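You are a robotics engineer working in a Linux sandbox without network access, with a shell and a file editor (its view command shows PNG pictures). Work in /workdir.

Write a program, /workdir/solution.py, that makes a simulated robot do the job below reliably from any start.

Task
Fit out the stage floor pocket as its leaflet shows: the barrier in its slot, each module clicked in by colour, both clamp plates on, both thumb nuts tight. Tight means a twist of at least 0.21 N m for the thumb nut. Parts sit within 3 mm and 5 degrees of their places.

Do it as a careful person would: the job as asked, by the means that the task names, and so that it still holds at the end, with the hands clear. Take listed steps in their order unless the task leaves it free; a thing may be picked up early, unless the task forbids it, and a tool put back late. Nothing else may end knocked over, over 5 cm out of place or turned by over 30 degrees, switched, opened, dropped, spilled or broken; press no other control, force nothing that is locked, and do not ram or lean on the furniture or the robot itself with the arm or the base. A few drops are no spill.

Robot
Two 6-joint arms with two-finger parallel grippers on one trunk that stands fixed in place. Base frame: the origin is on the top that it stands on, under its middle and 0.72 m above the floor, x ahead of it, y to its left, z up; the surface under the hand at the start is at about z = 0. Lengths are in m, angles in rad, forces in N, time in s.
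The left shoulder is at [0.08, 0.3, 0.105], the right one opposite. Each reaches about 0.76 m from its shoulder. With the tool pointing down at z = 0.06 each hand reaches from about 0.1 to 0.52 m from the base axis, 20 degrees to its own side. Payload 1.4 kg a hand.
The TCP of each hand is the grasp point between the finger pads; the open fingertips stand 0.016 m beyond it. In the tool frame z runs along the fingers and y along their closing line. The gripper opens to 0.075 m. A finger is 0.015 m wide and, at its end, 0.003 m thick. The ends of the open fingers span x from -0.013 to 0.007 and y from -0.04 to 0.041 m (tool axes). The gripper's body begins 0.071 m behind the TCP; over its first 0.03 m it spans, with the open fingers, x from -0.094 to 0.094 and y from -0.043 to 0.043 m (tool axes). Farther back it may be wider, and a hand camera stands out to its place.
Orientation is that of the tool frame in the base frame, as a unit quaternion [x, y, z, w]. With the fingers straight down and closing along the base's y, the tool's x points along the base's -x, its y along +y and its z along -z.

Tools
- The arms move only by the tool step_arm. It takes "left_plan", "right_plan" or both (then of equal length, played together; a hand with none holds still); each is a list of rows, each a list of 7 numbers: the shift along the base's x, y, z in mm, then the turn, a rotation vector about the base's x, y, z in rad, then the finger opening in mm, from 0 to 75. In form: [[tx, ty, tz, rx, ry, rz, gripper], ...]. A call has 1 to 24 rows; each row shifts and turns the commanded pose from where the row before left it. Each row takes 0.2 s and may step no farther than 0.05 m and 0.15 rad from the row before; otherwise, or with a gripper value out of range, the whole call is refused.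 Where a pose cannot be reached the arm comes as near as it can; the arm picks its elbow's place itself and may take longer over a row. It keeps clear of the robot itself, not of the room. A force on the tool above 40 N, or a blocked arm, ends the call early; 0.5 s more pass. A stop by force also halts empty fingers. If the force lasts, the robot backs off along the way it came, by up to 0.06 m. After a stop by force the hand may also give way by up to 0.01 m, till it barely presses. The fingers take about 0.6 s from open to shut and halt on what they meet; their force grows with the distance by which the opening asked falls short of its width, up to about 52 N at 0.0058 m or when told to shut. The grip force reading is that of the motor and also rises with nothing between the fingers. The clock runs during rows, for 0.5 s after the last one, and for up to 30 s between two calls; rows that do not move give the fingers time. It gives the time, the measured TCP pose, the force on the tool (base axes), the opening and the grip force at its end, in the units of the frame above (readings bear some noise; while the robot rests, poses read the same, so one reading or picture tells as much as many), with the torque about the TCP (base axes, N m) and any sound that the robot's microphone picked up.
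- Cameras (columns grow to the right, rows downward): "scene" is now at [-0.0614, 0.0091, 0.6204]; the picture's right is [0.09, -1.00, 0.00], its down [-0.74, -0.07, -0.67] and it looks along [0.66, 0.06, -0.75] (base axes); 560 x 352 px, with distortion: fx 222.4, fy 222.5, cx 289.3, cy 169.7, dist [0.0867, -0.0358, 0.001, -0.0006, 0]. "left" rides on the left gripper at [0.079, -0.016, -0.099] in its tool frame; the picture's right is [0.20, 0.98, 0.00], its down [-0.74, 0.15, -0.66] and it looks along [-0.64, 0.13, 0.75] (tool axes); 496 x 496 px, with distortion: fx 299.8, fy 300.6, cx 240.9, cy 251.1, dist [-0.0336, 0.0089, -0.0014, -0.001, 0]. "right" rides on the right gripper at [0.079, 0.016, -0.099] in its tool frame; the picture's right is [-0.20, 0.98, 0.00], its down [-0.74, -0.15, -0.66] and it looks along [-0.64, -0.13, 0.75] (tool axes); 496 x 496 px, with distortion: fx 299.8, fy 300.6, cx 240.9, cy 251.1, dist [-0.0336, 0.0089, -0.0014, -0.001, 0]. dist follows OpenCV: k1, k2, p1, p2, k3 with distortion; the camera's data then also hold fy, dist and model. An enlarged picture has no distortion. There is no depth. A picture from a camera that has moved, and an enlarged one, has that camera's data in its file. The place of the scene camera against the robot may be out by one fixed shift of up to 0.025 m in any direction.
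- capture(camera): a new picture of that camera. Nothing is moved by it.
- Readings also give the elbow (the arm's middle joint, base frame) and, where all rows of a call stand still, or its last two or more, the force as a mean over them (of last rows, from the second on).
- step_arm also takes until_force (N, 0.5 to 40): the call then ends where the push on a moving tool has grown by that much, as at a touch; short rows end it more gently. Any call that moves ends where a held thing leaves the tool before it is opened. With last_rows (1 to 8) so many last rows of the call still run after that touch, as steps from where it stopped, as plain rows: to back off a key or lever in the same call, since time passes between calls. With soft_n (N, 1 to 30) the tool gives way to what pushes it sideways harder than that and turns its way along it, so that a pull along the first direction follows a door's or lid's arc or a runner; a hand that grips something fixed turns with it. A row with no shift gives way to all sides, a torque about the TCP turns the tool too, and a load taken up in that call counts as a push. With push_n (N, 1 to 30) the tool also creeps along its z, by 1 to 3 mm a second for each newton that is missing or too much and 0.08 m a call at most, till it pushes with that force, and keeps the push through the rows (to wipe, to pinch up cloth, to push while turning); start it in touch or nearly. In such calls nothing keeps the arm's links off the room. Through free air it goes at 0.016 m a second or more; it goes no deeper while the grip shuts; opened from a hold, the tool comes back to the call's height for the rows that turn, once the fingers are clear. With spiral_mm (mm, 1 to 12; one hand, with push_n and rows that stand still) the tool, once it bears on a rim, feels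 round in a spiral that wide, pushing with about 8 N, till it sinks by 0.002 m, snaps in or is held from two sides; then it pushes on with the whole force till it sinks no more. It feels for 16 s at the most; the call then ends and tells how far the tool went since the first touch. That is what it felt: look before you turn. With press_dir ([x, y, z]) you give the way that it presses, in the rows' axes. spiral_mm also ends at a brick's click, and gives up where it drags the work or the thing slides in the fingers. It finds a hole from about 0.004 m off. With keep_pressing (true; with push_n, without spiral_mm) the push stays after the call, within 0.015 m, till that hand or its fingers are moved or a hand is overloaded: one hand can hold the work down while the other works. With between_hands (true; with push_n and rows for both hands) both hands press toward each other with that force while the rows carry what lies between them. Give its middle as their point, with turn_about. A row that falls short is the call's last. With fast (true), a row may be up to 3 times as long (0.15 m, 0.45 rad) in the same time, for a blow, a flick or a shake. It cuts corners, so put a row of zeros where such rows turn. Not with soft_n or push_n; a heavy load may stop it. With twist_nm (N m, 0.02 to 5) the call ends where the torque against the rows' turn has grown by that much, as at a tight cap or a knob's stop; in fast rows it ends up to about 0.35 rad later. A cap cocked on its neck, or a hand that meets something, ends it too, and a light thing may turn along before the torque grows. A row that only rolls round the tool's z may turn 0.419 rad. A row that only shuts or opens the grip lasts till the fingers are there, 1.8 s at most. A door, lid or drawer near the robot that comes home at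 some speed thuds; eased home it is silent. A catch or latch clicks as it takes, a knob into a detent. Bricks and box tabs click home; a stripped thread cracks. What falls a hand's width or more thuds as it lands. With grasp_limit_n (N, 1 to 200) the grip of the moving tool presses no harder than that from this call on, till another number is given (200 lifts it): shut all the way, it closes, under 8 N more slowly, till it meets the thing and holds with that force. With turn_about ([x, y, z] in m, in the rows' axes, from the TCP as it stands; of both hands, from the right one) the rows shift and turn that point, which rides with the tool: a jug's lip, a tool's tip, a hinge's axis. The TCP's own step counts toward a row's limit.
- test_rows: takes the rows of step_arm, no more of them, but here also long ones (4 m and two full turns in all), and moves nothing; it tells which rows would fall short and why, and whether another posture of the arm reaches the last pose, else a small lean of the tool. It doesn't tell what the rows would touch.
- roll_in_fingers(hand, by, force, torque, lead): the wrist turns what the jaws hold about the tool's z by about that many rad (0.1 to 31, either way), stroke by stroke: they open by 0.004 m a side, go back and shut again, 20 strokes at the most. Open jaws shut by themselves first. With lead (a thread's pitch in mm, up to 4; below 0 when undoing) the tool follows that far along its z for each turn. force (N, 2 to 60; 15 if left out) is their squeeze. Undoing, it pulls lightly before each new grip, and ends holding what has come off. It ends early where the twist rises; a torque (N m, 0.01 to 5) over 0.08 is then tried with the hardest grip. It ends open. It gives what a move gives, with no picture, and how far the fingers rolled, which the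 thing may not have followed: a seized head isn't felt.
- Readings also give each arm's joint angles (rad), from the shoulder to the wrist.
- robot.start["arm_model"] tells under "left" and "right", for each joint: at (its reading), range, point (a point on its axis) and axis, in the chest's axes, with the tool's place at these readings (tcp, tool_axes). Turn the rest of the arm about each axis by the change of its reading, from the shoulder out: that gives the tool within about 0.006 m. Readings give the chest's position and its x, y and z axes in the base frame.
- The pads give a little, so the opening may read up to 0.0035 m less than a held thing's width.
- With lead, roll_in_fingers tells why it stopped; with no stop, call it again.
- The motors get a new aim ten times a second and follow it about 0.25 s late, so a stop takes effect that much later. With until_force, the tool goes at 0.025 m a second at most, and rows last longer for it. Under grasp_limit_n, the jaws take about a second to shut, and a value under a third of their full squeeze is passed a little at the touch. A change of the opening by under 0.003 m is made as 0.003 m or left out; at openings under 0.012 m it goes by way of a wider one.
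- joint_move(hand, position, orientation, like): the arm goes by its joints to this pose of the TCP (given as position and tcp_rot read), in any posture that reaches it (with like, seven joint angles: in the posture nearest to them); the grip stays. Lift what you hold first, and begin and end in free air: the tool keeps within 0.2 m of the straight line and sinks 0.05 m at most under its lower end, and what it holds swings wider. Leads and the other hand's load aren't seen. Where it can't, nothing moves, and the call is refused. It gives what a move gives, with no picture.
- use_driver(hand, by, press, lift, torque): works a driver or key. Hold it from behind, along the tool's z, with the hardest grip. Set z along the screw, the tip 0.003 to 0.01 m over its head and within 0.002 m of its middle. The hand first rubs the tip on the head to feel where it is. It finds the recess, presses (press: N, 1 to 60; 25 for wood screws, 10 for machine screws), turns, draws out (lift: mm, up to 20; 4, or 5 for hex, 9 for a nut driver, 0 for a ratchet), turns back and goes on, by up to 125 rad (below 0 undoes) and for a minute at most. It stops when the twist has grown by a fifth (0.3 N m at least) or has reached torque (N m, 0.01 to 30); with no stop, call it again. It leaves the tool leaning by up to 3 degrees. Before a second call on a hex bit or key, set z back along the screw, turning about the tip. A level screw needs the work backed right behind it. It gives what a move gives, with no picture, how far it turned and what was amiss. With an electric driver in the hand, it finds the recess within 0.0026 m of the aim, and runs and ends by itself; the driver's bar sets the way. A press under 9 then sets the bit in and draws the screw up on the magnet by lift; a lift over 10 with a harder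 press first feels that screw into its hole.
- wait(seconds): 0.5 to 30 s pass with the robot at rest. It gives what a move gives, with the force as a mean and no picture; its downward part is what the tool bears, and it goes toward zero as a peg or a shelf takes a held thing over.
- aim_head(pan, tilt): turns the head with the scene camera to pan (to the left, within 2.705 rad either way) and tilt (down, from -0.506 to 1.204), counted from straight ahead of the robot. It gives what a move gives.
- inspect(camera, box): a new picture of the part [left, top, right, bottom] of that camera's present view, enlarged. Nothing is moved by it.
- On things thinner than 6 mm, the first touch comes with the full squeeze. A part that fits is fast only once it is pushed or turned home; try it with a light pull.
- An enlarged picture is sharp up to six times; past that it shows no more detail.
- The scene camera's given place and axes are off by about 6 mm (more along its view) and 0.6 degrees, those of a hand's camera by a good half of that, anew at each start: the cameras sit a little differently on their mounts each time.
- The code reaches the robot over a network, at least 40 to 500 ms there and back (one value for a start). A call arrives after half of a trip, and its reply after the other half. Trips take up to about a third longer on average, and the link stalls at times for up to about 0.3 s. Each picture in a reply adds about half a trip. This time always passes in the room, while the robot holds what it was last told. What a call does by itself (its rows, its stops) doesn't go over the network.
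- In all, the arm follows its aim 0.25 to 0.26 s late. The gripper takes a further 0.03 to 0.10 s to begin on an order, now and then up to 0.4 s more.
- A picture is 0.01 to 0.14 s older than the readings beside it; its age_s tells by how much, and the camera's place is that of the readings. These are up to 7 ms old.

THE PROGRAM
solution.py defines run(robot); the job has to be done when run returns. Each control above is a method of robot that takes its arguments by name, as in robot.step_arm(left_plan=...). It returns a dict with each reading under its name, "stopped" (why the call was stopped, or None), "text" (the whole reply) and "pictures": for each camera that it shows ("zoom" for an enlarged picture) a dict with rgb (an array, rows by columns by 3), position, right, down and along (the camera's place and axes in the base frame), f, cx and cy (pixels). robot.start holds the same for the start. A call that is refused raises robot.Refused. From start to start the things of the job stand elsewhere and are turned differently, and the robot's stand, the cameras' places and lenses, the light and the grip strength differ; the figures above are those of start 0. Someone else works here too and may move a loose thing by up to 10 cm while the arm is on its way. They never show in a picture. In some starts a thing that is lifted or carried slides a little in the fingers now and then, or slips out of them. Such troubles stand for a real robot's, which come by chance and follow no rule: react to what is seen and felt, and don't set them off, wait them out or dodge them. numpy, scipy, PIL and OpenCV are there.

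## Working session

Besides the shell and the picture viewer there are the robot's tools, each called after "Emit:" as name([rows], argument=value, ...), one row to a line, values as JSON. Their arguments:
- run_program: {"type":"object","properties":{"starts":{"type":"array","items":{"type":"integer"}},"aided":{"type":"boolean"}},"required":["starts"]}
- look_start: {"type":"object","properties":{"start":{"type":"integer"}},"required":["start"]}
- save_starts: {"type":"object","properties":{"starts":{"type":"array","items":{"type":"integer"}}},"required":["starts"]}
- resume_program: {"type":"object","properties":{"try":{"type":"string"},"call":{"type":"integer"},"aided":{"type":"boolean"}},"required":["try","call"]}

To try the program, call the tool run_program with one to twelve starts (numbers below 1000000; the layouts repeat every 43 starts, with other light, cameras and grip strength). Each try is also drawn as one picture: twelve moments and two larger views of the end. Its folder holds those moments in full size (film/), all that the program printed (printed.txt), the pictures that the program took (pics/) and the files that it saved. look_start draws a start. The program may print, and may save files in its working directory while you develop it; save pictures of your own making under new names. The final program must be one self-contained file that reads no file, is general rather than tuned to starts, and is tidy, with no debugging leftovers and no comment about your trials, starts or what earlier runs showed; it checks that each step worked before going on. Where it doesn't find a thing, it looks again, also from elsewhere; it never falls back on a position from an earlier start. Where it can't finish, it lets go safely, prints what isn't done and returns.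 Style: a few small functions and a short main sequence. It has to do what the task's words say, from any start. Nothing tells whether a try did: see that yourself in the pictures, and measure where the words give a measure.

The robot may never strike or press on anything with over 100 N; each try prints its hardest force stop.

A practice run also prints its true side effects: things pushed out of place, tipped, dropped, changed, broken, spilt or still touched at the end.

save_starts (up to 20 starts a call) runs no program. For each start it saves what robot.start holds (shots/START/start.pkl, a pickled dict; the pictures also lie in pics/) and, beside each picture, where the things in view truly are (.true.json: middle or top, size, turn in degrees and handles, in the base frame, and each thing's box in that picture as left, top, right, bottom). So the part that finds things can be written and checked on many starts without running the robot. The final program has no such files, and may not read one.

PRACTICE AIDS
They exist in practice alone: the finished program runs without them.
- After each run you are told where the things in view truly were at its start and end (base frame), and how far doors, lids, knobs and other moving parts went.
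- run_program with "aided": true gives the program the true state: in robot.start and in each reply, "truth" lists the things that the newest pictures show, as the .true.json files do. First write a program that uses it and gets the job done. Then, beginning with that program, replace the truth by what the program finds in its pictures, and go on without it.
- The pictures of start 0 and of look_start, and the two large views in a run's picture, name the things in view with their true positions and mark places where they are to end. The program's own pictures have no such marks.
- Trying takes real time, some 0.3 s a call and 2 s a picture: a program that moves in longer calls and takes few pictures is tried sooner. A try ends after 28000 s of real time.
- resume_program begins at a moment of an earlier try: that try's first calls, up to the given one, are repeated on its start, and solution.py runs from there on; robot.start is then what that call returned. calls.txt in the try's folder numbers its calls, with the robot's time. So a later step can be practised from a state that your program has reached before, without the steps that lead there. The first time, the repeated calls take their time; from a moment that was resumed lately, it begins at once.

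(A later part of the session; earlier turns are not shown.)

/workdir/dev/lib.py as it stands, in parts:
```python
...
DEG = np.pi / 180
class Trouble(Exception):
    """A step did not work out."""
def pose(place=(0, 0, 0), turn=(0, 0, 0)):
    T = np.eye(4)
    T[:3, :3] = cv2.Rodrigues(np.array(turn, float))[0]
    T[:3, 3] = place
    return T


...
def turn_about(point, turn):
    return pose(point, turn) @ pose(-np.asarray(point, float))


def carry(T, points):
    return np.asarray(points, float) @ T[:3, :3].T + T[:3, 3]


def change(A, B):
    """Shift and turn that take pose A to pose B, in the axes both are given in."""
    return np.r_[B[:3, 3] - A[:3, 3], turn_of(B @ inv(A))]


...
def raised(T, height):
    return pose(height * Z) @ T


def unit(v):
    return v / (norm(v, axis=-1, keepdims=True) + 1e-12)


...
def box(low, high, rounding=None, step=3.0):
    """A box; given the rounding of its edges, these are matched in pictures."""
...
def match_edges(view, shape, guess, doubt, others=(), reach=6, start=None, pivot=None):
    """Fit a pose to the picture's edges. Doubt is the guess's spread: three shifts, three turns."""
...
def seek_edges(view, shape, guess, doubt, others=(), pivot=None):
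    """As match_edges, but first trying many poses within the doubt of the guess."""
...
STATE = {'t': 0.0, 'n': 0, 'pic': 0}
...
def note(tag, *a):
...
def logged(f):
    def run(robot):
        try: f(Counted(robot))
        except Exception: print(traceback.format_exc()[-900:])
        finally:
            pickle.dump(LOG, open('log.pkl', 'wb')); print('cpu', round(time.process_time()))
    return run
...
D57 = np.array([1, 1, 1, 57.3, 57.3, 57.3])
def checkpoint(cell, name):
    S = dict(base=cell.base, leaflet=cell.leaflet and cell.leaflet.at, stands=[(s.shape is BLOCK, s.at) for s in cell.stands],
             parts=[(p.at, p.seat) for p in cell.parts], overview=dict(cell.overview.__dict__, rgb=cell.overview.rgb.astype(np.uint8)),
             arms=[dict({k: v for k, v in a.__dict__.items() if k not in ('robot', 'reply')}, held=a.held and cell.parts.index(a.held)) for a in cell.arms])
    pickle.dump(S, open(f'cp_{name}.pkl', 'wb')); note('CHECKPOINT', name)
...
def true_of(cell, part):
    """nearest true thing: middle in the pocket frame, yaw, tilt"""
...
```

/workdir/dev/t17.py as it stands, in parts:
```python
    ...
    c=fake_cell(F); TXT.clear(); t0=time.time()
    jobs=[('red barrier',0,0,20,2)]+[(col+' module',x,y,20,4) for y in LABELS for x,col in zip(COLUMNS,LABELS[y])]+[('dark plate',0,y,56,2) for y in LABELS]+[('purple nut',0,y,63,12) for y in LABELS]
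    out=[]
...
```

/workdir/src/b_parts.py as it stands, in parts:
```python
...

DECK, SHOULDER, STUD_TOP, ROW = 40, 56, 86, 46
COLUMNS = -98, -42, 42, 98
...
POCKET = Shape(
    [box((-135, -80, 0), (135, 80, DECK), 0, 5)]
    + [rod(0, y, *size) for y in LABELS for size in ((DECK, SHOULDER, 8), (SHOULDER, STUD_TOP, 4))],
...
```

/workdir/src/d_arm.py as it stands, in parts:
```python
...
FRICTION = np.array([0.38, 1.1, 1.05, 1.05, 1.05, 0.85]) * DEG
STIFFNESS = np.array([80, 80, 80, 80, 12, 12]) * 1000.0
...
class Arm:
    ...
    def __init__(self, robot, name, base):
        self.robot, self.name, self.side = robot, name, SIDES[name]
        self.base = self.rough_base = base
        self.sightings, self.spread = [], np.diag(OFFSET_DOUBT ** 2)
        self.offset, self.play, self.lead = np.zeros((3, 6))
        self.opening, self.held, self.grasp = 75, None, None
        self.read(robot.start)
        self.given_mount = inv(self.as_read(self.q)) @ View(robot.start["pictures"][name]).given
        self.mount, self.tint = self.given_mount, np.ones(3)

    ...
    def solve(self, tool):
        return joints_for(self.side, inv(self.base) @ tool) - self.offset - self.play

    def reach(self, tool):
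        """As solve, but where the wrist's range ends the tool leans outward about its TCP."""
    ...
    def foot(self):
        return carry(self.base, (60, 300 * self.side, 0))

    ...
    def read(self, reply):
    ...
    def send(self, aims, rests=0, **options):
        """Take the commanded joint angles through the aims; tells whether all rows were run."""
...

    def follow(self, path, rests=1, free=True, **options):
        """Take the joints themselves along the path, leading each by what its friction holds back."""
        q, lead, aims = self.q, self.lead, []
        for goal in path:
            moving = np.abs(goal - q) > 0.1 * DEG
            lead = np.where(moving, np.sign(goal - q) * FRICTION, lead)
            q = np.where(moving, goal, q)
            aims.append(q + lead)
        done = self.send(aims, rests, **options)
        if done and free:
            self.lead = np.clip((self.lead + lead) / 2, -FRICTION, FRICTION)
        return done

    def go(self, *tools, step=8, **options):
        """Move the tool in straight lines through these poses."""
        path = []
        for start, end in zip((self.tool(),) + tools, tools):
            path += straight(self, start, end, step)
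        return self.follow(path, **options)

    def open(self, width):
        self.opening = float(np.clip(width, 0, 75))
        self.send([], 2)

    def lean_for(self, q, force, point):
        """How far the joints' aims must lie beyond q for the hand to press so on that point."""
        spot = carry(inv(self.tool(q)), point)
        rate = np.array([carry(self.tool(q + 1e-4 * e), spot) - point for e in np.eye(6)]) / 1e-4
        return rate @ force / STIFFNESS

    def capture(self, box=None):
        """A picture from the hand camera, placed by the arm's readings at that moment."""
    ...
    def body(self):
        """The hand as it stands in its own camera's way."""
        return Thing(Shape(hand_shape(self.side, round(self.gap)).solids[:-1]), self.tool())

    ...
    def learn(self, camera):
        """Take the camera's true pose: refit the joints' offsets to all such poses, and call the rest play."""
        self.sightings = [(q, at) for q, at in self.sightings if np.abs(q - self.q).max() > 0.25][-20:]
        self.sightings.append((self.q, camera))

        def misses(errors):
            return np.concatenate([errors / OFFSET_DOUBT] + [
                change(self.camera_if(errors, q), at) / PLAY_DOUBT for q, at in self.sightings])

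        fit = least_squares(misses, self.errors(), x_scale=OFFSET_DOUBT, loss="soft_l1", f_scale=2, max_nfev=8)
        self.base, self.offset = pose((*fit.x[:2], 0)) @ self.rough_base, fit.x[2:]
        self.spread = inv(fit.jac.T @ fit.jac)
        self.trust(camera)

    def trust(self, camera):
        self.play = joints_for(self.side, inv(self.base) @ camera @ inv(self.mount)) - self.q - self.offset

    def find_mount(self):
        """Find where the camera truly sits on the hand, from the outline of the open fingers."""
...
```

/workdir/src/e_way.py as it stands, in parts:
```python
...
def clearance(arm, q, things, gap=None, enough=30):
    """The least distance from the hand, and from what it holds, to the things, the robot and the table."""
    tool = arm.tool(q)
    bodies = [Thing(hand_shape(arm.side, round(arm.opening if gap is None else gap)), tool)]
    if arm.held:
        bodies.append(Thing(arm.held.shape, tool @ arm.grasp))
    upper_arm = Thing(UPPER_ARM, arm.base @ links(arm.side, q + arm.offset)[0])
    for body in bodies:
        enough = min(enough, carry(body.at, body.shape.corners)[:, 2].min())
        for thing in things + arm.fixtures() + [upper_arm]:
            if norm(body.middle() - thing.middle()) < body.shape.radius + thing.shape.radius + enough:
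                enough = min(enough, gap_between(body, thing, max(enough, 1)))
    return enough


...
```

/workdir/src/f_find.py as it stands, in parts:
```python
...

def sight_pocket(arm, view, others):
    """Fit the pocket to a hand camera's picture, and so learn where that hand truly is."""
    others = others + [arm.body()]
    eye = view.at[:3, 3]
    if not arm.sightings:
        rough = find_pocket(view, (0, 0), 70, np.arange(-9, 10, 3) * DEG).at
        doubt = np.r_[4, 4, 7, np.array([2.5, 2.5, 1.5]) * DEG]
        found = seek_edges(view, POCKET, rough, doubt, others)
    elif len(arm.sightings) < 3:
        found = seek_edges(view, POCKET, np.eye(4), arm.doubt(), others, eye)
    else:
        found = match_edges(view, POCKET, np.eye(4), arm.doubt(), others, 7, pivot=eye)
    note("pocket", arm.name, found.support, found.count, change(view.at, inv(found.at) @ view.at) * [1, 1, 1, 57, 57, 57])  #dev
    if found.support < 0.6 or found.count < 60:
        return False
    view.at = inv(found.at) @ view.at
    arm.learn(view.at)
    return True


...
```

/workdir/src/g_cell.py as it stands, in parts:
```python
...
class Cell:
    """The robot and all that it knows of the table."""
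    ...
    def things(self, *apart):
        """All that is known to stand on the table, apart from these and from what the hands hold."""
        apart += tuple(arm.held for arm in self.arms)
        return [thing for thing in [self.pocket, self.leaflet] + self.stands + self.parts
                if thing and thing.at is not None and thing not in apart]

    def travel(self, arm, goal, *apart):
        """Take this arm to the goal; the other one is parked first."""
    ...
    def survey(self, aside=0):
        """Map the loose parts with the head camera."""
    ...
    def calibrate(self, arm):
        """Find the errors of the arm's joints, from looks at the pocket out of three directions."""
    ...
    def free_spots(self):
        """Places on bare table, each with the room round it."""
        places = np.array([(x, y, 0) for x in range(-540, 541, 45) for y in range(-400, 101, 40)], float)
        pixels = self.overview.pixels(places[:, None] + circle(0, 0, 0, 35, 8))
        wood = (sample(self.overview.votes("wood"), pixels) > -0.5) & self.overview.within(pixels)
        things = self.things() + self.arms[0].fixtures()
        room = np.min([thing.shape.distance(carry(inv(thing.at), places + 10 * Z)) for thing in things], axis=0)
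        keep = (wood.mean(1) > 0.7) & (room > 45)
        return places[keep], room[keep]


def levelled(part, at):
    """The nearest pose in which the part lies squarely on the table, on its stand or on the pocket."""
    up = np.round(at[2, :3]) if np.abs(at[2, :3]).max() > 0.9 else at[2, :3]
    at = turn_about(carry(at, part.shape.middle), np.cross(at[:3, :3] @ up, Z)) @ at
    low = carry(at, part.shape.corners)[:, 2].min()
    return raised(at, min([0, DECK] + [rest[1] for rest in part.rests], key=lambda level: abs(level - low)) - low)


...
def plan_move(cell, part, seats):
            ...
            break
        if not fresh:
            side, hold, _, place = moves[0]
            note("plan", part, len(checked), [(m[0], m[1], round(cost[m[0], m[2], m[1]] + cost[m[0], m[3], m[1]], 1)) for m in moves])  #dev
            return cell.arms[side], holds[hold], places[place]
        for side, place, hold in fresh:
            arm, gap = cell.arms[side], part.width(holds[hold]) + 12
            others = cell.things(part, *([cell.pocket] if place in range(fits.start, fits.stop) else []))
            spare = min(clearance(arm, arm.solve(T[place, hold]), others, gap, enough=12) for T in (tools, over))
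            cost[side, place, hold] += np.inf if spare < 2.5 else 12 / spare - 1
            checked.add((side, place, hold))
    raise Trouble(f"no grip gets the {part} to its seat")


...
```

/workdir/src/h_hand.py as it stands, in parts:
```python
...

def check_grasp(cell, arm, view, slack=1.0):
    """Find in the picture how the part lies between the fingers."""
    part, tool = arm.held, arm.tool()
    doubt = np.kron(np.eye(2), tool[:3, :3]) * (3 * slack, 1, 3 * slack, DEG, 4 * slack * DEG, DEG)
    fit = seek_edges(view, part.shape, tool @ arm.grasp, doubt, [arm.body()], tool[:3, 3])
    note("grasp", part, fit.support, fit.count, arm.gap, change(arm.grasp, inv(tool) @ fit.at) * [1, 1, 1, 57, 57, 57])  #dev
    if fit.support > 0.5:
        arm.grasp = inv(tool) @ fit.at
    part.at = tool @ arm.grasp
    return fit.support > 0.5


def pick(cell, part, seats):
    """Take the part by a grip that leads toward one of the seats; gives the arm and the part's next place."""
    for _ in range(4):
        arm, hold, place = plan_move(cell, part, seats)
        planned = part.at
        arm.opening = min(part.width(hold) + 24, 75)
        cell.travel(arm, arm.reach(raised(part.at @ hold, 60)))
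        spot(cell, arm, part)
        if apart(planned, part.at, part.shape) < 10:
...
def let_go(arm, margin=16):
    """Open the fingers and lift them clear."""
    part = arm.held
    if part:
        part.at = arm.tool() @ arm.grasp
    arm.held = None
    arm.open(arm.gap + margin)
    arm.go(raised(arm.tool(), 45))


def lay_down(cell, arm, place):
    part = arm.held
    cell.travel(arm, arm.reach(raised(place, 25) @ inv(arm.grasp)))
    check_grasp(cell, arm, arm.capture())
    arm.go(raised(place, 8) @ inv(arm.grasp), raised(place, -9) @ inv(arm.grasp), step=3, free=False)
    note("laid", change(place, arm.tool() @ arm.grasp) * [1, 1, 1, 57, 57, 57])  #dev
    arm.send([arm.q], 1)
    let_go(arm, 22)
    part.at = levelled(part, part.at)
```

View /workdir/pics/m.png

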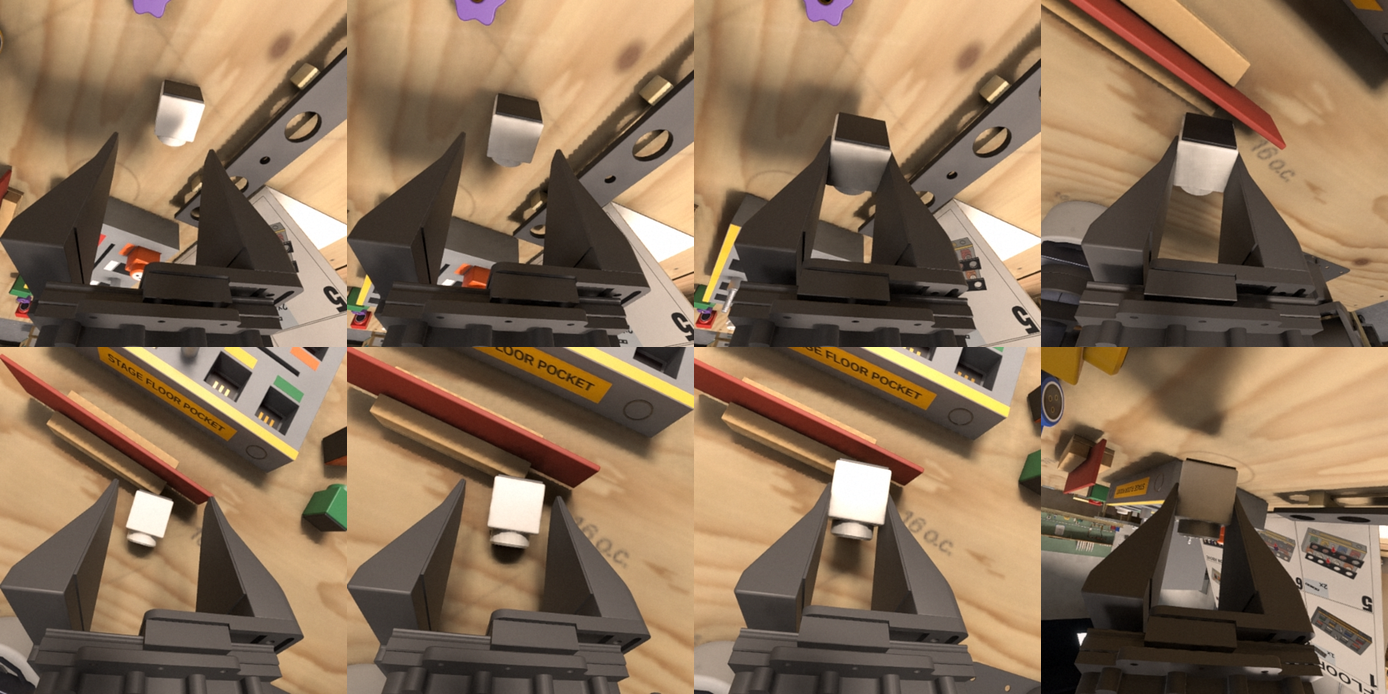

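```bash
cd /workdir && python3 - <<'EOF'
import re
def sub(f,a,b,n=1):
    t=open(f).read(); assert a in t,(f,a); open(f,'w').write(t.replace(a,b) if n==0 else t.replace(a,b,n))
sub('src/b_parts.py','DECK, SHOULDER, STUD_TOP, ROW = 40, 56, 86, 46','FLOOR, DECK, SHOULDER, STUD_TOP, ROW = 23.5, 43.3, 59.5, 86, 46')
sub('src/b_parts.py','box((-135, -80, 0), (135, 80, DECK), 0, 5)','box((-135, -80, 3), (135, 80, DECK), 0, 5)')
sub('src/d_arm.py','''    def follow(self, path, rests=1, free=True, **options):
        """Take the joints themselves along the path, leading each by what its friction holds back."""
        q, lead, aims = self.q, self.lead, []
        for goal in path:
            moving = np.abs(goal - q) > 0.1 * DEG
            lead = np.where(moving, np.sign(goal - q) * FRICTION, lead)
            q = np.where(moving, goal, q)
            aims.append(q + lead)
        done = self.send(aims, rests, **options)
        if done and free:
            self.lead = np.clip((self.lead + lead) / 2, -FRICTION, FRICTION)
        return done
''','''    def follow(self, path, rests=1, push=None, **options):
        """Take the joints themselves along the path, leading each by what its friction holds back.

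        With a push (N), the hand is taken to be in touch, and comes to press so by the path's end.
        """
        q, lead, aims = self.q, np.clip(self.lead - self.lean, -FRICTION, FRICTION), []
        lean = np.zeros(6) if push is None else self.lean_for(path[-1], push)
        for goal, share in zip(path, np.linspace(0, 1, len(path) + 1)[1:]):
            moving = np.abs(goal - q) > 0.1 * DEG
            lead = np.where(moving, np.sign(goal - q) * FRICTION, lead)
            q = np.where(moving, goal, q)
            aims.append(q + lead + self.lean + share * (lean - self.lean))
        done = self.send(aims, rests, **options)
        if done and push is None:
            self.lead = np.clip((self.lead + lead) / 2, -FRICTION, FRICTION)
        self.lean = lean * done
        return done
''')
sub('src/d_arm.py','self.offset, self.play, self.lead = np.zeros((3, 6))','self.offset, self.play, self.lead, self.lean = np.zeros((4, 6))')
sub('src/d_arm.py','''    def lean_for(self, q, force, point):
        """How far the joints' aims must lie beyond q for the hand to press so on that point."""
        spot = carry(inv(self.tool(q)), point)
        rate = np.array([carry(self.tool(q + 1e-4 * e), spot) - point for e in np.eye(6)]) / 1e-4
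        return rate @ force / STIFFNESS
''','''    def lean_for(self, q, force):
        """How far the joints' aims must lie beyond q to press so with the fingertips, or with what they hold."""
        point = self.grasp[:3, 3] if self.held else 16 * Z
        rate = np.array([carry(self.tool(q + 1e-4 * e) - self.tool(q), point) for e in np.eye(6)]) / 1e-4
        return rate @ force / STIFFNESS

    def relax(self):
        """Stop pressing."""
        self.send([self.q + self.lead / 2, self.q], 1)
        self.lean = np.zeros(6)
''')
sub('src/f_find.py','def sight_pocket(arm, view, others):','def sight_pocket(arm, view, others, free=True):')
sub('src/f_find.py','    arm.learn(view.at)\n','    if free:\n        arm.learn(view.at)\n    arm.trust(view.at)\n')
sub('src/d_arm.py','        self.spread = inv(fit.jac.T @ fit.jac)\n        self.trust(camera)\n','        self.spread = inv(fit.jac.T @ fit.jac)\n')
t=open('src/h_hand.py').read()
a=t.index('def check_grasp'); b=t.index('def pick')
t=t[:a]+'''def check_grasp(arm, view):
    """Find in the picture how the part lies between the fingers."""
    part, tool = arm.held, arm.tool()
    axes, at, others = np.kron(np.eye(2), tool[:3, :3]), tool @ arm.grasp, [arm.body()]
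    fit = match_edges(view, part.shape, at, axes * (1, 0.5, 1, 0.005, 0.01, 0.005), others, 3, pivot=tool[:3, 3])
    slid = seek_edges(view, part.shape, at, axes * (3, 0.8, 3, 0.012, 0.06, 0.012), others, tool[:3, 3])
    note("grasp", part, fit.support, slid.support, fit.count, arm.gap, change(arm.grasp, inv(tool) @ fit.at) * D57, change(arm.grasp, inv(tool) @ slid.at) * D57)  #dev
    fit = slid if slid.support > fit.support + 0.07 else fit
    if fit.support > 0.5:
        arm.grasp = inv(tool) @ fit.at
    part.at = tool @ arm.grasp
    return fit.support > 0.5


'''+t[b:]
t=t.replace('check_grasp(cell, arm, ','check_grasp(arm, ').replace('step=3, free=False)','step=3, push=-2 * Z)').replace('    arm.send([arm.q], 1)\n    let_go','    let_go').replace('    arm.held = None\n    arm.open','    arm.relax()\n    arm.held = None\n    arm.open').replace('raised(place, -9)','raised(place, -6)')
open('src/h_hand.py','w').write(t)
sub('src/g_cell.py','keep = (wood.mean(1) > 0.7) & (room > 45)','keep = (wood.mean(1) > 0.7) & (room > 58) & (carry(inv(self.base), places)[:, 0] > 160)')
sub('src/g_cell.py','''            spare = min(clearance(arm, arm.solve(T[place, hold]), others, gap, enough=12) for T in (tools, over))
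            cost[side, place, hold] += np.inf if spare < 2.5 else 12 / spare - 1''','''            spare = min(clearance(arm, arm.solve(T[place, hold]), others, gap, enough=20) for T in (tools, over))
            cost[side, place, hold] += np.inf if spare < 2.5 else 20 / spare - 1''')
sub('src/e_way.py','enough = min(enough, carry(body.at, body.shape.corners)[:, 2].min())','enough = min(enough, 2.5 * carry(body.at, body.shape.corners)[:, 2].min())')
EOF
cat > dev/x2.py <<'EOF'
import os
def seats_for(x,y,z,n): return [pose((x,y,z),k*2*np.pi/n*Z) for k in range(n)]
def align(cell,arm,seat,tag,free=True):
    view=arm.capture(); part=arm.held
    part.at=arm.tool()@arm.grasp
    sight_pocket(arm,view,cell.things(cell.pocket)+[part],free)
    if free: check_grasp(arm,view)
    part.at=arm.tool()@arm.grasp
    e=change(seat,part.at); t=true_of(cell,part)
    note('ALIGN',tag,(e*D57).round(1),'true',None if t is None else t-np.r_[carry(seat,part.shape.middle),0,0])
    return e
def raw(arm,rows,**o):
    arm.read(arm.robot.step_arm(**{arm.name+'_plan':[[*map(float,r),float(arm.opening)] for r in rows]},**o))
    note('call',arm,arm.q,arm.q,len(rows),o)
def bring(arm,*ats,**o): return arm.go(*[at@inv(arm.grasp) for at in ats],**o)
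def now(arm): return arm.tool()@arm.grasp
def putt(cell,arm,seat,rim,force):
    for k in range(5):
        e=align(cell,arm,seat,f'putt{k}',False)
        if e[2]<rim-3: return k
        d=-unit(e*[1,1,0,0,0,0])[:3]
        goal=pose(d*1.5+(min(e[2],rim)-2)*Z)@seat
        bring(arm,goal,step=0.8,push=force*d-2.5*Z)
        note('slid',(change(seat,now(arm))*D57).round(1))
        bring(arm,raised(now(arm),-5),step=3,push=-4*Z)
    e=align(cell,arm,seat,'putt end',False)
    return 5 if e[2]<rim-3 else None
def trials(cell,arm,seat,rim,n,deep=6):
    rng=np.random.default_rng(1)
    cell.travel(arm,arm.reach(raised(seat,rim+25)@inv(arm.grasp)))
    align(cell,arm,seat,'high')
    for k in range(n):
        bring(arm,raised(seat,rim+9)); align(cell,arm,seat,'low')
        off=pose((*rng.normal(0,1.2,2),0))
        bring(arm,off@raised(seat,rim+6),off@raised(seat,rim-deep),step=3,push=-2*Z)
        t0=STATE['t']
        if k%2==0:
            r=putt(cell,arm,seat,rim,3.5); note('RESULT putt',arm.held,r,STATE['t']-t0)
        else:
            e=align(cell,arm,seat,'down',False)
            if e[2]>rim-3:
                raw(arm,[np.zeros(6)]*4,push_n=8,spiral_mm=12,press_dir=[0,0,-1]); 
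                e=align(cell,arm,seat,'spiral',False); arm.lean=np.zeros(6); arm.lead=np.zeros(6) if arm.reply['stopped'] else arm.lean_for(arm.q,-10*Z)
                r=1 if e[2]<rim-3 else None
            else: r=0
            note('RESULT spiral',arm.held,r,STATE['t']-t0)
        if k>=n-2 and r is not None: return True
        arm.relax(); bring(arm,raised(now(arm),rim+16-(now(arm)[2,3]-seat[2,3]))); 
    return False
def get(cell,name,S):
    P=[p for p in cell.parts if str(p)==name and p.seat is None and p.at is not None]
    part=min(P,key=lambda p:norm(p.at[:2,3]-S[0][:2,3]))
    for k in range(4):
        arm,place=pick(cell,part,S)
        if norm(place[:3,3]-S[0][:3,3])<1: return arm,part,place
        lay_down(cell,arm,place)
def module(cell,col,x,y,gripped):
    arm,part,seat=get(cell,col+' module',seats_for(x,y,FLOOR,4)); checkpoint(cell,'module'+col)
    if not trials(cell,arm,seat,DECK-FLOOR,6 if gripped else 2): raise Trouble('not in')
    bring(arm,raised(seat,2),step=3,push=-4*Z); align(cell,arm,seat,'in',False)
    if gripped:
        for f in 10,18,26,33:
            bring(arm,raised(seat,-1),step=1,push=-f*Z,rests=2); note('force',f,arm.force); align(cell,arm,seat,'pushed',False)
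        let_go(arm,10)
    else:
        let_go(arm,10); part.at=seat; arm.open(0)
        tool=seat@inv(arm.grasp); tool=pose(carry(seat,46*Z)-carry(tool,(-1,0,16)))@tool
        arm.go(raised(tool,10)); sight_pocket(arm,arm.capture(),cell.things(cell.pocket)); arm.go(raised(tool,3),step=3)
        for f in 10,18,26,33:
            arm.go(raised(tool,-1),step=1,push=-f*Z,rests=2); arm.capture(); note('force',f,arm.force,change(tool,arm.tool())*D57,true_of(cell,part))
        arm.relax(); arm.go(raised(tool,40))
    part.at=part.seat=seat; arm.capture(); note('END',true_of(cell,part))
def plate(cell):
    arm,part,seat=get(cell,'dark plate',seats_for(0,-46,SHOULDER,2)); checkpoint(cell,'plate')
    if not trials(cell,arm,seat,STUD_TOP-SHOULDER,6): raise Trouble('not in')
    bring(arm,raised(seat,-1),step=3,push=-3*Z); align(cell,arm,seat,'in',False)
    let_go(arm,10); part.at=part.seat=seat; arm.capture(); note('END',true_of(cell,part))
def nut(cell):
    arm,part,seat=get(cell,'purple nut',seats_for(0,-46,SHOULDER+7,12)); checkpoint(cell,'nut')
    ok=trials(cell,arm,seat,STUD_TOP-SHOULDER-7,2); checkpoint(cell,'nut2')
def barrier(cell):
    arm,part,seat=get(cell,'red barrier',seats_for(0,0,FLOOR,2)); checkpoint(cell,'barrier')
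    near=np.sign(carry(seat@inv(arm.grasp),(0,0,0))[0])
    tilted=turn_about((near*100,0,FLOOR),near*6*DEG*Y)@seat
    cell.travel(arm,arm.reach(raised(pose(-near*8*X)@tilted,45)@inv(arm.grasp))); align(cell,arm,seat,'high')
    rim=DECK-FLOOR
    for k in range(6):
        side=(1,-1)[k%2]
        start=pose((-near*8,-side*3,0))@tilted
        bring(arm,raised(start,rim+8)); align(cell,arm,seat,'low')
        def tip(tag):
            p=carry(now(arm)@inv(seat),(near*100,0,FLOOR)); note('TIP',tag,p-(near*100,0,DECK)); return p[2]-DECK
        bring(arm,raised(start,rim-5),step=3,push=-2*Z); align(cell,arm,seat,'down',False); z=tip('down')
        if z>-3:
            p=carry(now(arm)@inv(seat),(near*100,0,FLOOR)); d=-np.sign(p[1])*Y
            bring(arm,pose((-near*8,d[1]*1.5,rim-3))@tilted,step=.8,push=3.5*d-2.5*Z); tip('slid')
            bring(arm,pose((-near*8,0,rim-8))@tilted,step=3,push=-3*Z); align(cell,arm,seat,'slid',False); z=tip('sunk')
        if z<-3:
            bring(arm,pose((near*1,0,rim-8))@tilted,step=2,push=near*4*X-1*Z); align(cell,arm,seat,'end',False); tip('end')
            bring(arm,raised(seat,rim-8),step=2,push=near*3*X-3*Z); align(cell,arm,seat,'level',False)
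            bring(arm,raised(seat,-2),step=3,push=-6*Z); e=align(cell,arm,seat,'home',False)
            note('RESULT barrier',e[2])
            if k>=3 and e[2]<6: break
        arm.relax(); bring(arm,raised(now(arm),rim+16-(now(arm)[2,3]-seat[2,3])))
    else: raise Trouble('not in')
    let_go(arm,14); part.at=part.seat=seat; arm.capture(); note('END',true_of(cell,part))
def myrun(robot):
    cell=Cell(robot); note('cwd',os.getcwd())
    for a in cell.arms: a.find_mount()
    cell.survey()
    for a in cell.arms: cell.calibrate(a)
    checkpoint(cell,'cal')
    for f in barrier,lambda c:module(c,'orange',-98,46,True),lambda c:module(c,'white',42,46,False),plate,nut:
        try: f(cell)
        except Trouble as e:
            note('TROUBLE',e)
            for a in cell.arms:
                if a.held:
                    s,r=cell.free_spots(); s=s[np.argmin(norm(s-a.foot(),axis=1)*0+np.abs(norm(s-a.foot(),axis=1)-280)-r)]
                    at=levelled(a.held,now(a)); at=pose(s-at[:3,3])@at
                    lay_down(cell,a,at)
run=logged(myrun)
EOF
python3 build.py dev/x2.py && python3 -c "import solution"
```

```text
(no output)
```

Emit:
run_program(starts=[0,3,5,11], aided=true)

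```text
start 0: the program ran to its end; ended at 444 s after 315 calls; force stops 0; side effects: fp nut1 is still touched; picture: runs/011_start0/film.png
truly, at the start (base frame, m): red barrier middle [0.245, 0.191, 0.027], turned -102.0 degrees; clamp plate middle [0.433, 0.407, 0.02], turned -95.0 degrees; clamp plate middle [0.461, -0.213, 0.02], turned -90.0 degrees; red audio module middle [0.177, -0.195, 0.017], turned -16.0 degrees; blue audio module middle [0.14, 0.238, 0.017], turned -103.0 degrees; yellow audio module middle [0.221, 0.343, 0.023], turned -49.0 degrees; green audio module middle [0.223, -0.058, 0.017], turned -171.0 degrees; orange power module middle [0.314, 0.319, 0.023], turned -128.0 degrees; white power module middle [0.272, -0.128, 0.017], turned 121.0 degrees; white power module middle [0.356, 0.392, 0.023], turned -74.0 degrees; orange power module middle [0.334, -0.099, 0.023], turned -100.0 degrees; thumb nut middle [0.286, -0.287, 0.009], turned -169.0 degrees; batten rest middle [0.461, -0.213, 0.008], turned -90.0 degrees; batten rest middle [0.433, 0.407, 0.008], turned -95.0 degrees; slotted block middle [0.245, 0.191, 0.01], turned -102.0 degrees; floor pocket middle [0.38, 0.1, 0.043], turned -90.0 degrees
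truly, at the end (base frame, m): red barrier middle [0.38, 0.101, 0.045], turned -90.0 degrees; clamp plate middle [0.334, 0.101, 0.064], turned 90.0 degrees; clamp plate middle [0.461, -0.213, 0.02], turned -90.0 degrees; red audio module middle [0.177, -0.195, 0.017], turned -16.0 degrees; blue audio module middle [0.14, 0.238, 0.017], turned -103.0 degrees; yellow audio module middle [0.221, 0.343, 0.023], turned -49.0 degrees; green audio module middle [0.223, -0.058, 0.017], turned -171.0 degrees; orange power module middle [0.426, 0.198, 0.047], turned -90.0 degrees; white power module middle [0.426, 0.058, 0.047], turned -90.0 degrees; white power module middle [0.356, 0.392, 0.023], turned -74.0 degrees; orange power module middle [0.334, -0.099, 0.023], turned -100.0 degrees; thumb nut middle [0.334, 0.1, 0.084], turned 120.0 degrees; thumb nut middle [0.286, -0.287, 0.009], turned -169.0 degrees; floor pocket middle [0.38, 0.1, 0.043], turned -90.0 degrees; slotted block middle [0.246, 0.191, 0.01], turned -102.0 degrees; floor pocket leaflet middle [0.645, 0.222, 0.133], turned -84.0 degrees
cpu 30

start 3: the program ran to its end; ended at 722 s after 372 calls; force stops 0; side effects: fp nut2 is still touched; picture: runs/011_start3/film.png
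truly, at the start (base frame, m): red barrier middle [0.209, -0.01, 0.027], turned -78.0 degrees; clamp plate middle [0.468, 0.277, 0.02], turned -89.0 degrees; clamp plate middle [0.433, -0.325, 0.02], turned -89.0 degrees; red audio module middle [0.303, -0.297, 0.017], turned 69.0 degrees; blue audio module middle [0.21, 0.161, 0.017], turned 37.0 degrees; yellow audio module middle [0.23, 0.31, 0.023], turned -61.0 degrees; green audio module middle [0.196, -0.198, 0.017], turned -58.0 degrees; orange power module middle [0.26, 0.229, 0.017], turned 5.0 degrees; white power module middle [0.367, -0.286, 0.023], turned -78.0 degrees; white power module middle [0.328, 0.259, 0.017], turned -103.0 degrees; orange power module middle [0.366, -0.187, 0.017], turned -118.0 degrees; thumb nut middle [0.25, 0.374, 0.009], turned 119.0 degrees; thumb nut middle [0.191, -0.353, 0.009], turned 124.0 degrees; batten rest middle [0.433, -0.325, 0.008], turned -89.0 degrees; batten rest middle [0.468, 0.277, 0.008], turned -89.0 degrees; floor pocket middle [0.38, 0.0, 0.043], turned -90.0 degrees
truly, at the end (base frame, m): red barrier middle [0.215, 0.542, 0.021], turned -53.0 degrees; clamp plate middle [0.333, 0.001, 0.064], turned -90.0 degrees; clamp plate middle [0.433, -0.325, 0.02], turned -89.0 degrees; red audio module middle [0.303, -0.297, 0.017], turned 69.0 degrees; blue audio module middle [0.21, 0.161, 0.017], turned 37.0 degrees; yellow audio module middle [0.23, 0.31, 0.023], turned -61.0 degrees; green audio module middle [0.196, -0.198, 0.017], turned -58.0 degrees; orange power module middle [0.426, 0.098, 0.047], turned 90.0 degrees; white power module middle [0.426, -0.042, 0.047], turned -90.0 degrees; white power module middle [0.328, 0.259, 0.017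], turned -103.0 degrees; orange power module middle [0.366, -0.187, 0.017], turned -118.0 degrees; thumb nut middle [0.25, 0.374, 0.009], turned 119.0 degrees; thumb nut middle [0.334, 0.0, 0.087], turned 120.0 degrees; floor pocket middle [0.38, 0.0, 0.043], turned -90.0 degrees; slotted block middle [0.209, -0.01, 0.01], turned -78.0 degrees; floor pocket leaflet middle [0.644, -0.039, 0.133], turned -100.0 degrees
cpu 27

start 5: the program ran to its end; ended at 421 s after 207 calls; force stops 0; side effects: fp nut2 is still touched; picture: runs/011_start5/film.png
truly, at the start (base frame, m): red barrier middle [0.231, 0.018, 0.027], turned -93.0 degrees; clamp plate middle [0.455, 0.29, 0.02], turned -90.0 degrees; clamp plate middle [0.464, -0.321, 0.02], turned -97.0 degrees; red audio module middle [0.321, -0.383, 0.017], turned 101.0 degrees; blue audio module middle [0.178, 0.162, 0.017], turned 26.0 degrees; yellow audio module middle [0.195, 0.253, 0.017], turned 3.0 degrees; green audio module middle [0.3, -0.215, 0.017], turned -5.0 degrees; orange power module middle [0.319, 0.204, 0.023], turned -109.0 degrees; white power module middle [0.381, -0.298, 0.023], turned -97.0 degrees; white power module middle [0.359, 0.28, 0.017], turned -70.0 degrees; orange power module middle [0.377, -0.206, 0.017], turned -59.0 degrees; thumb nut middle [0.299, 0.341, 0.009], turned 23.0 degrees; thumb nut middle [0.308, -0.321, 0.009], turned -13.0 degrees; batten rest middle [0.455, 0.29, 0.008], turned -90.0 degrees; batten rest middle [0.464, -0.321, 0.008], turned -97.0 degrees; floor pocket middle [0.38, 0.0, 0.043], turned -90.0 degrees
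truly, at the end (base frame, m): red barrier middle [0.231, 0.018, 0.027], turned -93.0 degrees; clamp plate middle [0.333, 0.001, 0.064], turned -90.0 degrees; clamp plate middle [0.464, -0.321, 0.02], turned -97.0 degrees; red audio module middle [0.321, -0.383, 0.017], turned 101.0 degrees; blue audio module middle [0.178, 0.162, 0.017], turned 26.0 degrees; yellow audio module middle [0.195, 0.253, 0.017], turned 3.0 degrees; green audio module middle [0.3, -0.215, 0.017], turned -5.0 degrees; orange power module middle [0.426, 0.098, 0.047], turned 180.0 degrees; white power module middle [0.426, -0.042, 0.047], turned -90.0 degrees; white power module middle [0.359, 0.28, 0.017], turned -70.0 degrees; orange power module middle [0.377, -0.206, 0.017], turned -59.0 degrees; thumb nut middle [0.299, 0.341, 0.009], turned 23.0 degrees; thumb nut middle [0.334, 0.0, 0.084], turned -120.0 degrees; floor pocket middle [0.38, 0.0, 0.043], turned -90.0 degrees; slotted block middle [0.231, 0.018, 0.01], turned -93.0 degrees; floor pocket leaflet middle [0.611, 0.055, 0.133], turned -86.0 degrees
cpu 21

start 11: the program ran to its end; ended at 579 s after 303 calls; force stops 0; side effects: fp nut2 is still touched; picture: runs/011_start11/film.png
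truly, at the start (base frame, m): red barrier middle [0.201, 0.003, 0.027], turned -109.0 degrees; clamp plate middle [0.462, 0.336, 0.02], turned -118.0 degrees; clamp plate middle [0.46, -0.298, 0.02], turned -90.0 degrees; red audio module middle [0.242, -0.298, 0.017], turned 64.0 degrees; blue audio module middle [0.203, 0.158, 0.017], turned -121.0 degrees; yellow audio module middle [0.228, 0.226, 0.017], turned -119.0 degrees; green audio module middle [0.255, -0.212, 0.017], turned -119.0 degrees; orange power module middle [0.304, 0.193, 0.017], turned 143.0 degrees; white power module middle [0.388, -0.298, 0.017], turned 122.0 degrees; white power module middle [0.268, 0.293, 0.017], turned 171.0 degrees; orange power module middle [0.369, -0.199, 0.017], turned -39.0 degrees; thumb nut middle [0.276, 0.353, 0.009], turned 70.0 degrees; thumb nut middle [0.323, -0.311, 0.009], turned -78.0 degrees; batten rest middle [0.46, -0.298, 0.008], turned -90.0 degrees; batten rest middle [0.462, 0.336, 0.008], turned -118.0 degrees; floor pocket middle [0.38, 0.0, 0.043], turned -90.0 degrees
truly, at the end (base frame, m): red barrier middle [0.38, 0.001, 0.045], turned -90.0 degrees; clamp plate middle [0.462, 0.336, 0.02], turned -118.0 degrees; clamp plate middle [0.334, -0.001, 0.064], turned 90.0 degrees; red audio module middle [0.242, -0.298, 0.017], turned 64.0 degrees; blue audio module middle [0.203, 0.158, 0.017], turned -121.0 degrees; yellow audio module middle [0.228, 0.226, 0.017], turned -119.0 degrees; green audio module middle [0.255, -0.212, 0.017], turned -119.0 degrees; orange power module middle [0.426, 0.098, 0.047], turned 90.0 degrees; white power module middle [0.426, -0.042, 0.047], turned -90.0 degrees; white power module middle [0.268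, 0.293, 0.017], turned 171.0 degrees; orange power module middle [0.369, -0.199, 0.017], turned -39.0 degrees; thumb nut middle [0.276, 0.353, 0.009], turned 70.0 degrees; thumb nut middle [0.334, -0.001, 0.087], turned 1.0 degrees; floor pocket middle [0.38, 0.0, 0.043], turned -90.0 degrees; slotted block middle [0.203, 0.002, 0.01], turned -109.0 degrees; floor pocket leaflet middle [0.64, -0.027, 0.133], turned -81.0 degrees
cpu 28
```

```bash
cd /workdir && cat > dev/show.sh <<'EOF'
#!/bin/bash
# show.sh folder pattern [width]
grep -E "$2" /workdir/runs/$1/notes.txt | sed 's/np.int64//g; s/np.float64//g; s/np.float32//g; s/\[ */[/g; s/  */ /g; s/ \]/]/g' | cut -c1-${3:-160}
EOF
chmod +x dev/show.sh; for s in 0 3 5 11; do echo START $s; dev/show.sh 011_start$s "RESULT|TROUBLE|END|force|reply|cwd|CHECK" 130; done
```

```text
START 0
2 p1 1s cwd /workdir/runs/011_start0
37 p19 76s CHECKPOINT cal
48 p22 100s CHECKPOINT barrier
60 p28 115s RESULT barrier 10.44
72 p33 128s RESULT barrier -5.60
84 p38 141s RESULT barrier 10.23
96 p43 154s RESULT barrier 9.85
108 p48 168s RESULT barrier 9.33
120 p53 181s RESULT barrier -7.28
124 p54 185s END [-1. 0. 45. -0. 0.]
134 p58 199s CHECKPOINT moduleorange
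149 p64 218s RESULT putt orange module 3 9.90
156 p66 241s reply left None ['the left tool went since the first touch: [0.0001, -0.0009, 0.0003]']
157 p67 241s RESULT spiral orange module None 16.90
169 p71 253s RESULT putt orange module 2 6.30
175 p73 259s RESULT spiral orange module 0 0.00
181 p75 265s RESULT putt orange module 0 0.00
184 p76 270s force 10 [1.89 3.41 15.8]
186 p77 272s reply left None ['heard: snap']
186 p77 272s force 18 [-0.5 1.1 21.1]
188 p78 273s force 26 [-0.19 -1.8 23.9]
190 p79 275s force 33 [1.98 3.81 35.7]
195 p81 280s END [-98. 46. 47. -0. 0.]
219 p88 324s CHECKPOINT modulewhite
225 p91 333s RESULT putt white module 0 0.00
235 p93 346s reply left None ['heard: snap']
236 p94 346s force 10 [0.5 -0.8 18.3] [2.36 -0.35 0.01 0.06 -0.79 -0.39] [43. 46. 48. -0. 2.]
238 p95 348s force 18 [-2.07 -6.41 20.5] [0.71 0.45 -1.09 0.1 -0.32 -0.08] [42. 46. 47. -0. 0.]
240 p96 349s force 26 [-2.47 -7.31 25.7] [-0.46 -1.08 -7.48 -0.79 0.37 -0.02] [42. 46. 47. -0. 0.]
242 p97 352s force 33 [0.71 -1.5 31.6] [-0.95 -1.95 -7.97 -0.93 0.42 -0.07] [42. 46. 47. -0. 0.]
245 p98 355s END [42. 46. 47. -0. 0.]
253 p101 367s CHECKPOINT plate
263 p105 382s RESULT putt dark plate 1 3.30
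269 p107 388s RESULT spiral dark plate 0 0.00
275 p109 395s RESULT putt dark plate 0 0.00
281 p111 401s RESULT spiral dark plate 0 0.00
287 p113 407s RESULT putt dark plate 0 0.00
293 p115 414s END [-1. -46. 64. 0. 0.]
302 p118 427s CHECKPOINT nut
315 p123 444s RESULT putt purple nut 2 6.10
315 p123 444s CHECKPOINT nut2
START 3
2 p1 1s cwd /workdir/runs/011_start3
34 p16 86s CHECKPOINT cal
45 p19 115s CHECKPOINT barrier
57 p25 134s RESULT barrier 8.85
69 p30 152s RESULT barrier 8.03
81 p35 170s RESULT barrier 7.36
93 p40 187s RESULT barrier 7.15
105 p45 205s RESULT barrier 6.98
117 p50 223s RESULT barrier 6.90
119 p50 227s TROUBLE not in
166 p62 329s CHECKPOINT moduleorange
178 p67 349s RESULT putt orange module 2 10.10
185 p69 375s reply left None ['the left tool went since the first touch: [-0.001, -0.0005, 0.0001]']
186 p70 375s RESULT spiral orange module None 17.60
207 p77 407s RESULT putt orange module 5 23.50
213 p79 415s RESULT spiral orange module 0 0.00
225 p83 434s RESULT putt orange module 2 10.00
228 p84 440s force 10 [2. 1.4 15.]
230 p85 443s reply left None ['heard: snap']
230 p85 443s force 18 [-0.1 -1.7 20.9]
232 p86 445s force 26 [-1.3 -1.7 24.6]
234 p87 448s force 33 [-0.7 -1.4 29.9]
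239 p89 454s END [-98. 46. 47. 0. 1.]
250 p92 480s CHECKPOINT modulewhite
256 p95 490s RESULT putt white module 0 0.00
267 p98 506s force 10 [-0.1 0.1 17.6] [-1.5 -2.78 1.74 0.24 0.03 0.19] [42. 45. 51. -0. 4.]
268 p98 509s reply right None ['heard: snap']
269 p99 509s force 18 [2.79 -3.81 19.1] [0.48 -0.33 -2.51 -0.08 -0.07 0.33] [42. 46. 47. -0. 1.]
271 p100 511s force 26 [3.49 -3.91 25.] [0.96 -1.1 -8.01 -0.77 -0.52 0.22] [42. 46. 47. -0. 0.]
273 p101 514s force 33 [0.6 -0.2 30.] [1.79 -2.24 -9.65 -0.95 -0.56 0.22] [42. 46. 47. -0. 0.]
276 p102 519s END [42. 46. 47. -0. 0.]
288 p105 551s CHECKPOINT plate
300 p110 571s RESULT putt dark plate 2 9.40
307 p112 598s reply left None ['the left tool went since the first touch: [-0.0002, -0.0003, -0.0003]']
308 p113 598s RESULT spiral dark plate None 17.60
329 p120 628s RESULT putt dark plate 5 21.60
336 p122 653s reply left stopped in row 4 (left hand): it sank and bears again, or is held from two sides; the commanded pose is n
337 p123 653s RESULT spiral dark plate 1 16.70
349 p127 671s RESULT putt dark plate 2 9.80
355 p129 680s END [-1. -47. 64. -0. 0.]
366 p132 711s CHECKPOINT nut
372 p135 722s RESULT putt purple nut 0 0.00
372 p135 722s CHECKPOINT nut2
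START 5
2 p1 1s cwd /workdir/runs/011_start5
34 p16 85s CHECKPOINT cal
36 p17 88s TROUBLE the red barrier is not where it was seen
47 p20 116s CHECKPOINT moduleorange
53 p23 126s RESULT putt orange module 0 0.00
60 p25 150s reply left stopped in row 4 (left hand): it sank and bears again, or is held from two sides; the commanded pose is now
61 p26 150s RESULT spiral orange module 1 16.10
67 p28 158s RESULT putt orange module 0 0.00
73 p30 166s RESULT spiral orange module 0 0.00
79 p32 174s RESULT putt orange module 0 0.00
82 p33 180s reply left None ['heard: snap']
82 p33 180s force 10 [0.79 -0.71 14.8]
84 p34 182s force 18 [-1.85 -4.38 16.9]
86 p35 184s force 26 [-1.93 -2.78 25.]
88 p36 186s force 33 [1.82 1.98 34.1]
93 p38 192s END [-98. 46. 47. 0. 0.]
105 p41 224s CHECKPOINT modulewhite
111 p44 234s RESULT putt white module 0 0.00
122 p47 250s force 10 [-2.17 2.93 14.5] [0.75 -2.34 2.2 0.16 0.21 -0.09] [43. 46. 52. -0. 5.]
123 p47 252s reply right None ['heard: snap']
124 p48 252s force 18 [1.84 -5.02 19.] [-1.08 -2.46 -3.77 -0.89 0. 0.03] [43. 46. 48. -0. 2.]
126 p49 255s force 26 [-2.09 1.12 26.6] [0.03 -3.53 -6.21 -0.98 -0.27 0.04] [43. 46. 48. -0. 2.]
128 p50 258s force 33 [1.44 -5.32 25.7] [-0.58 -3.1 -10.32 -1.53 -0.62 0.07] [43. 46. 47. -0. 2.]
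131 p51 262s END [42. 46. 47. -0. 1.]
143 p54 294s CHECKPOINT plate
149 p57 304s RESULT putt dark plate 0 0.00
156 p59 330s reply left None ['the left tool went since the first touch: [0.0005, -0.0008, 0.0]']
157 p60 330s RESULT spiral dark plate None 17.90
163 p62 339s RESULT putt dark plate 0 0.00
170 p64 355s reply left stopped in row 4 (left hand): it sank and bears again, or is held from two sides; the commanded pose is no
171 p65 355s RESULT spiral dark plate 1 8.10
177 p67 363s RESULT putt dark plate 0 0.00
183 p69 371s END [-1. -47. 64. -0. 0.]
194 p72 397s CHECKPOINT nut
207 p77 421s RESULT putt purple nut 2 8.30
207 p77 421s CHECKPOINT nut2
START 11
2 p1 1s cwd /workdir/runs/011_start11
34 p16 88s CHECKPOINT cal
45 p19 117s CHECKPOINT barrier
57 p25 136s RESULT barrier 16.57
69 p30 154s RESULT barrier 14.99
81 p35 172s RESULT barrier 14.17
93 p40 190s RESULT barrier -2.83
97 p41 196s END [-1. 0. 45. -0. 0.]
121 p48 249s CHECKPOINT moduleorange
127 p51 259s RESULT putt orange module 0 0.00
134 p53 286s reply left None ['the left tool went since the first touch: [0.0013, -0.0004, -0.0003]']
135 p54 286s RESULT spiral orange module None 17.80
141 p56 294s RESULT putt orange module 0 0.00
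147 p58 302s RESULT spiral orange module 0 0.00
153 p60 311s RESULT putt orange module 0 0.00
156 p61 317s force 10 [0.11 1.2 15.7]
158 p62 320s reply left None ['heard: snap']
158 p62 320s force 18 [0.71 1.3 22.9]
160 p63 322s force 26 [-4.03 -4.98 23.2]
162 p64 325s force 33 [2.32 4.69 31.6]
167 p66 331s END [-98. 46. 47. 0. 0.]
208 p77 421s CHECKPOINT modulewhite
214 p80 432s RESULT putt white module 0 0.00
225 p83 449s force 10 [0.51 2. 12.9] [0.09 -0.98 3.46 0.2 0.31 0.06] [42. 45. 51. 1. 3.]
226 p83 452s reply right None ['heard: snap']
227 p84 452s force 18 [1.29 -1.61 24.2] [1.46 -0.63 -2.89 0.3 -0.35 -0.07] [42. 46. 47. -0. 0.]
229 p85 454s force 26 [4.97 -5.53 25.] [0.53 -0.73 -6.16 -0.5 -0.66 0.06] [42. 46. 47. -0. 0.]
231 p86 457s force 33 [1.9 -0.51 29.3] [1.46 -2.13 -8.06 -0.82 -0.84 0.05] [42. 46. 47. -0. 0.]
234 p87 462s END [42. 46. 47. -0. 0.]
242 p90 477s CHECKPOINT plate
249 p93 494s RESULT putt dark plate 0 0.00
255 p95 502s RESULT spiral dark plate 0 0.00
261 p97 511s RESULT putt dark plate 0 0.00
267 p99 519s RESULT spiral dark plate 0 0.00
273 p101 528s RESULT putt dark plate 0 0.00
279 p103 536s END [1. -46. 64. 0. 0.]
288 p106 554s CHECKPOINT nut
303 p112 578s RESULT putt purple nut 3 13.50
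303 p112 578s CHECKPOINT nut2
```

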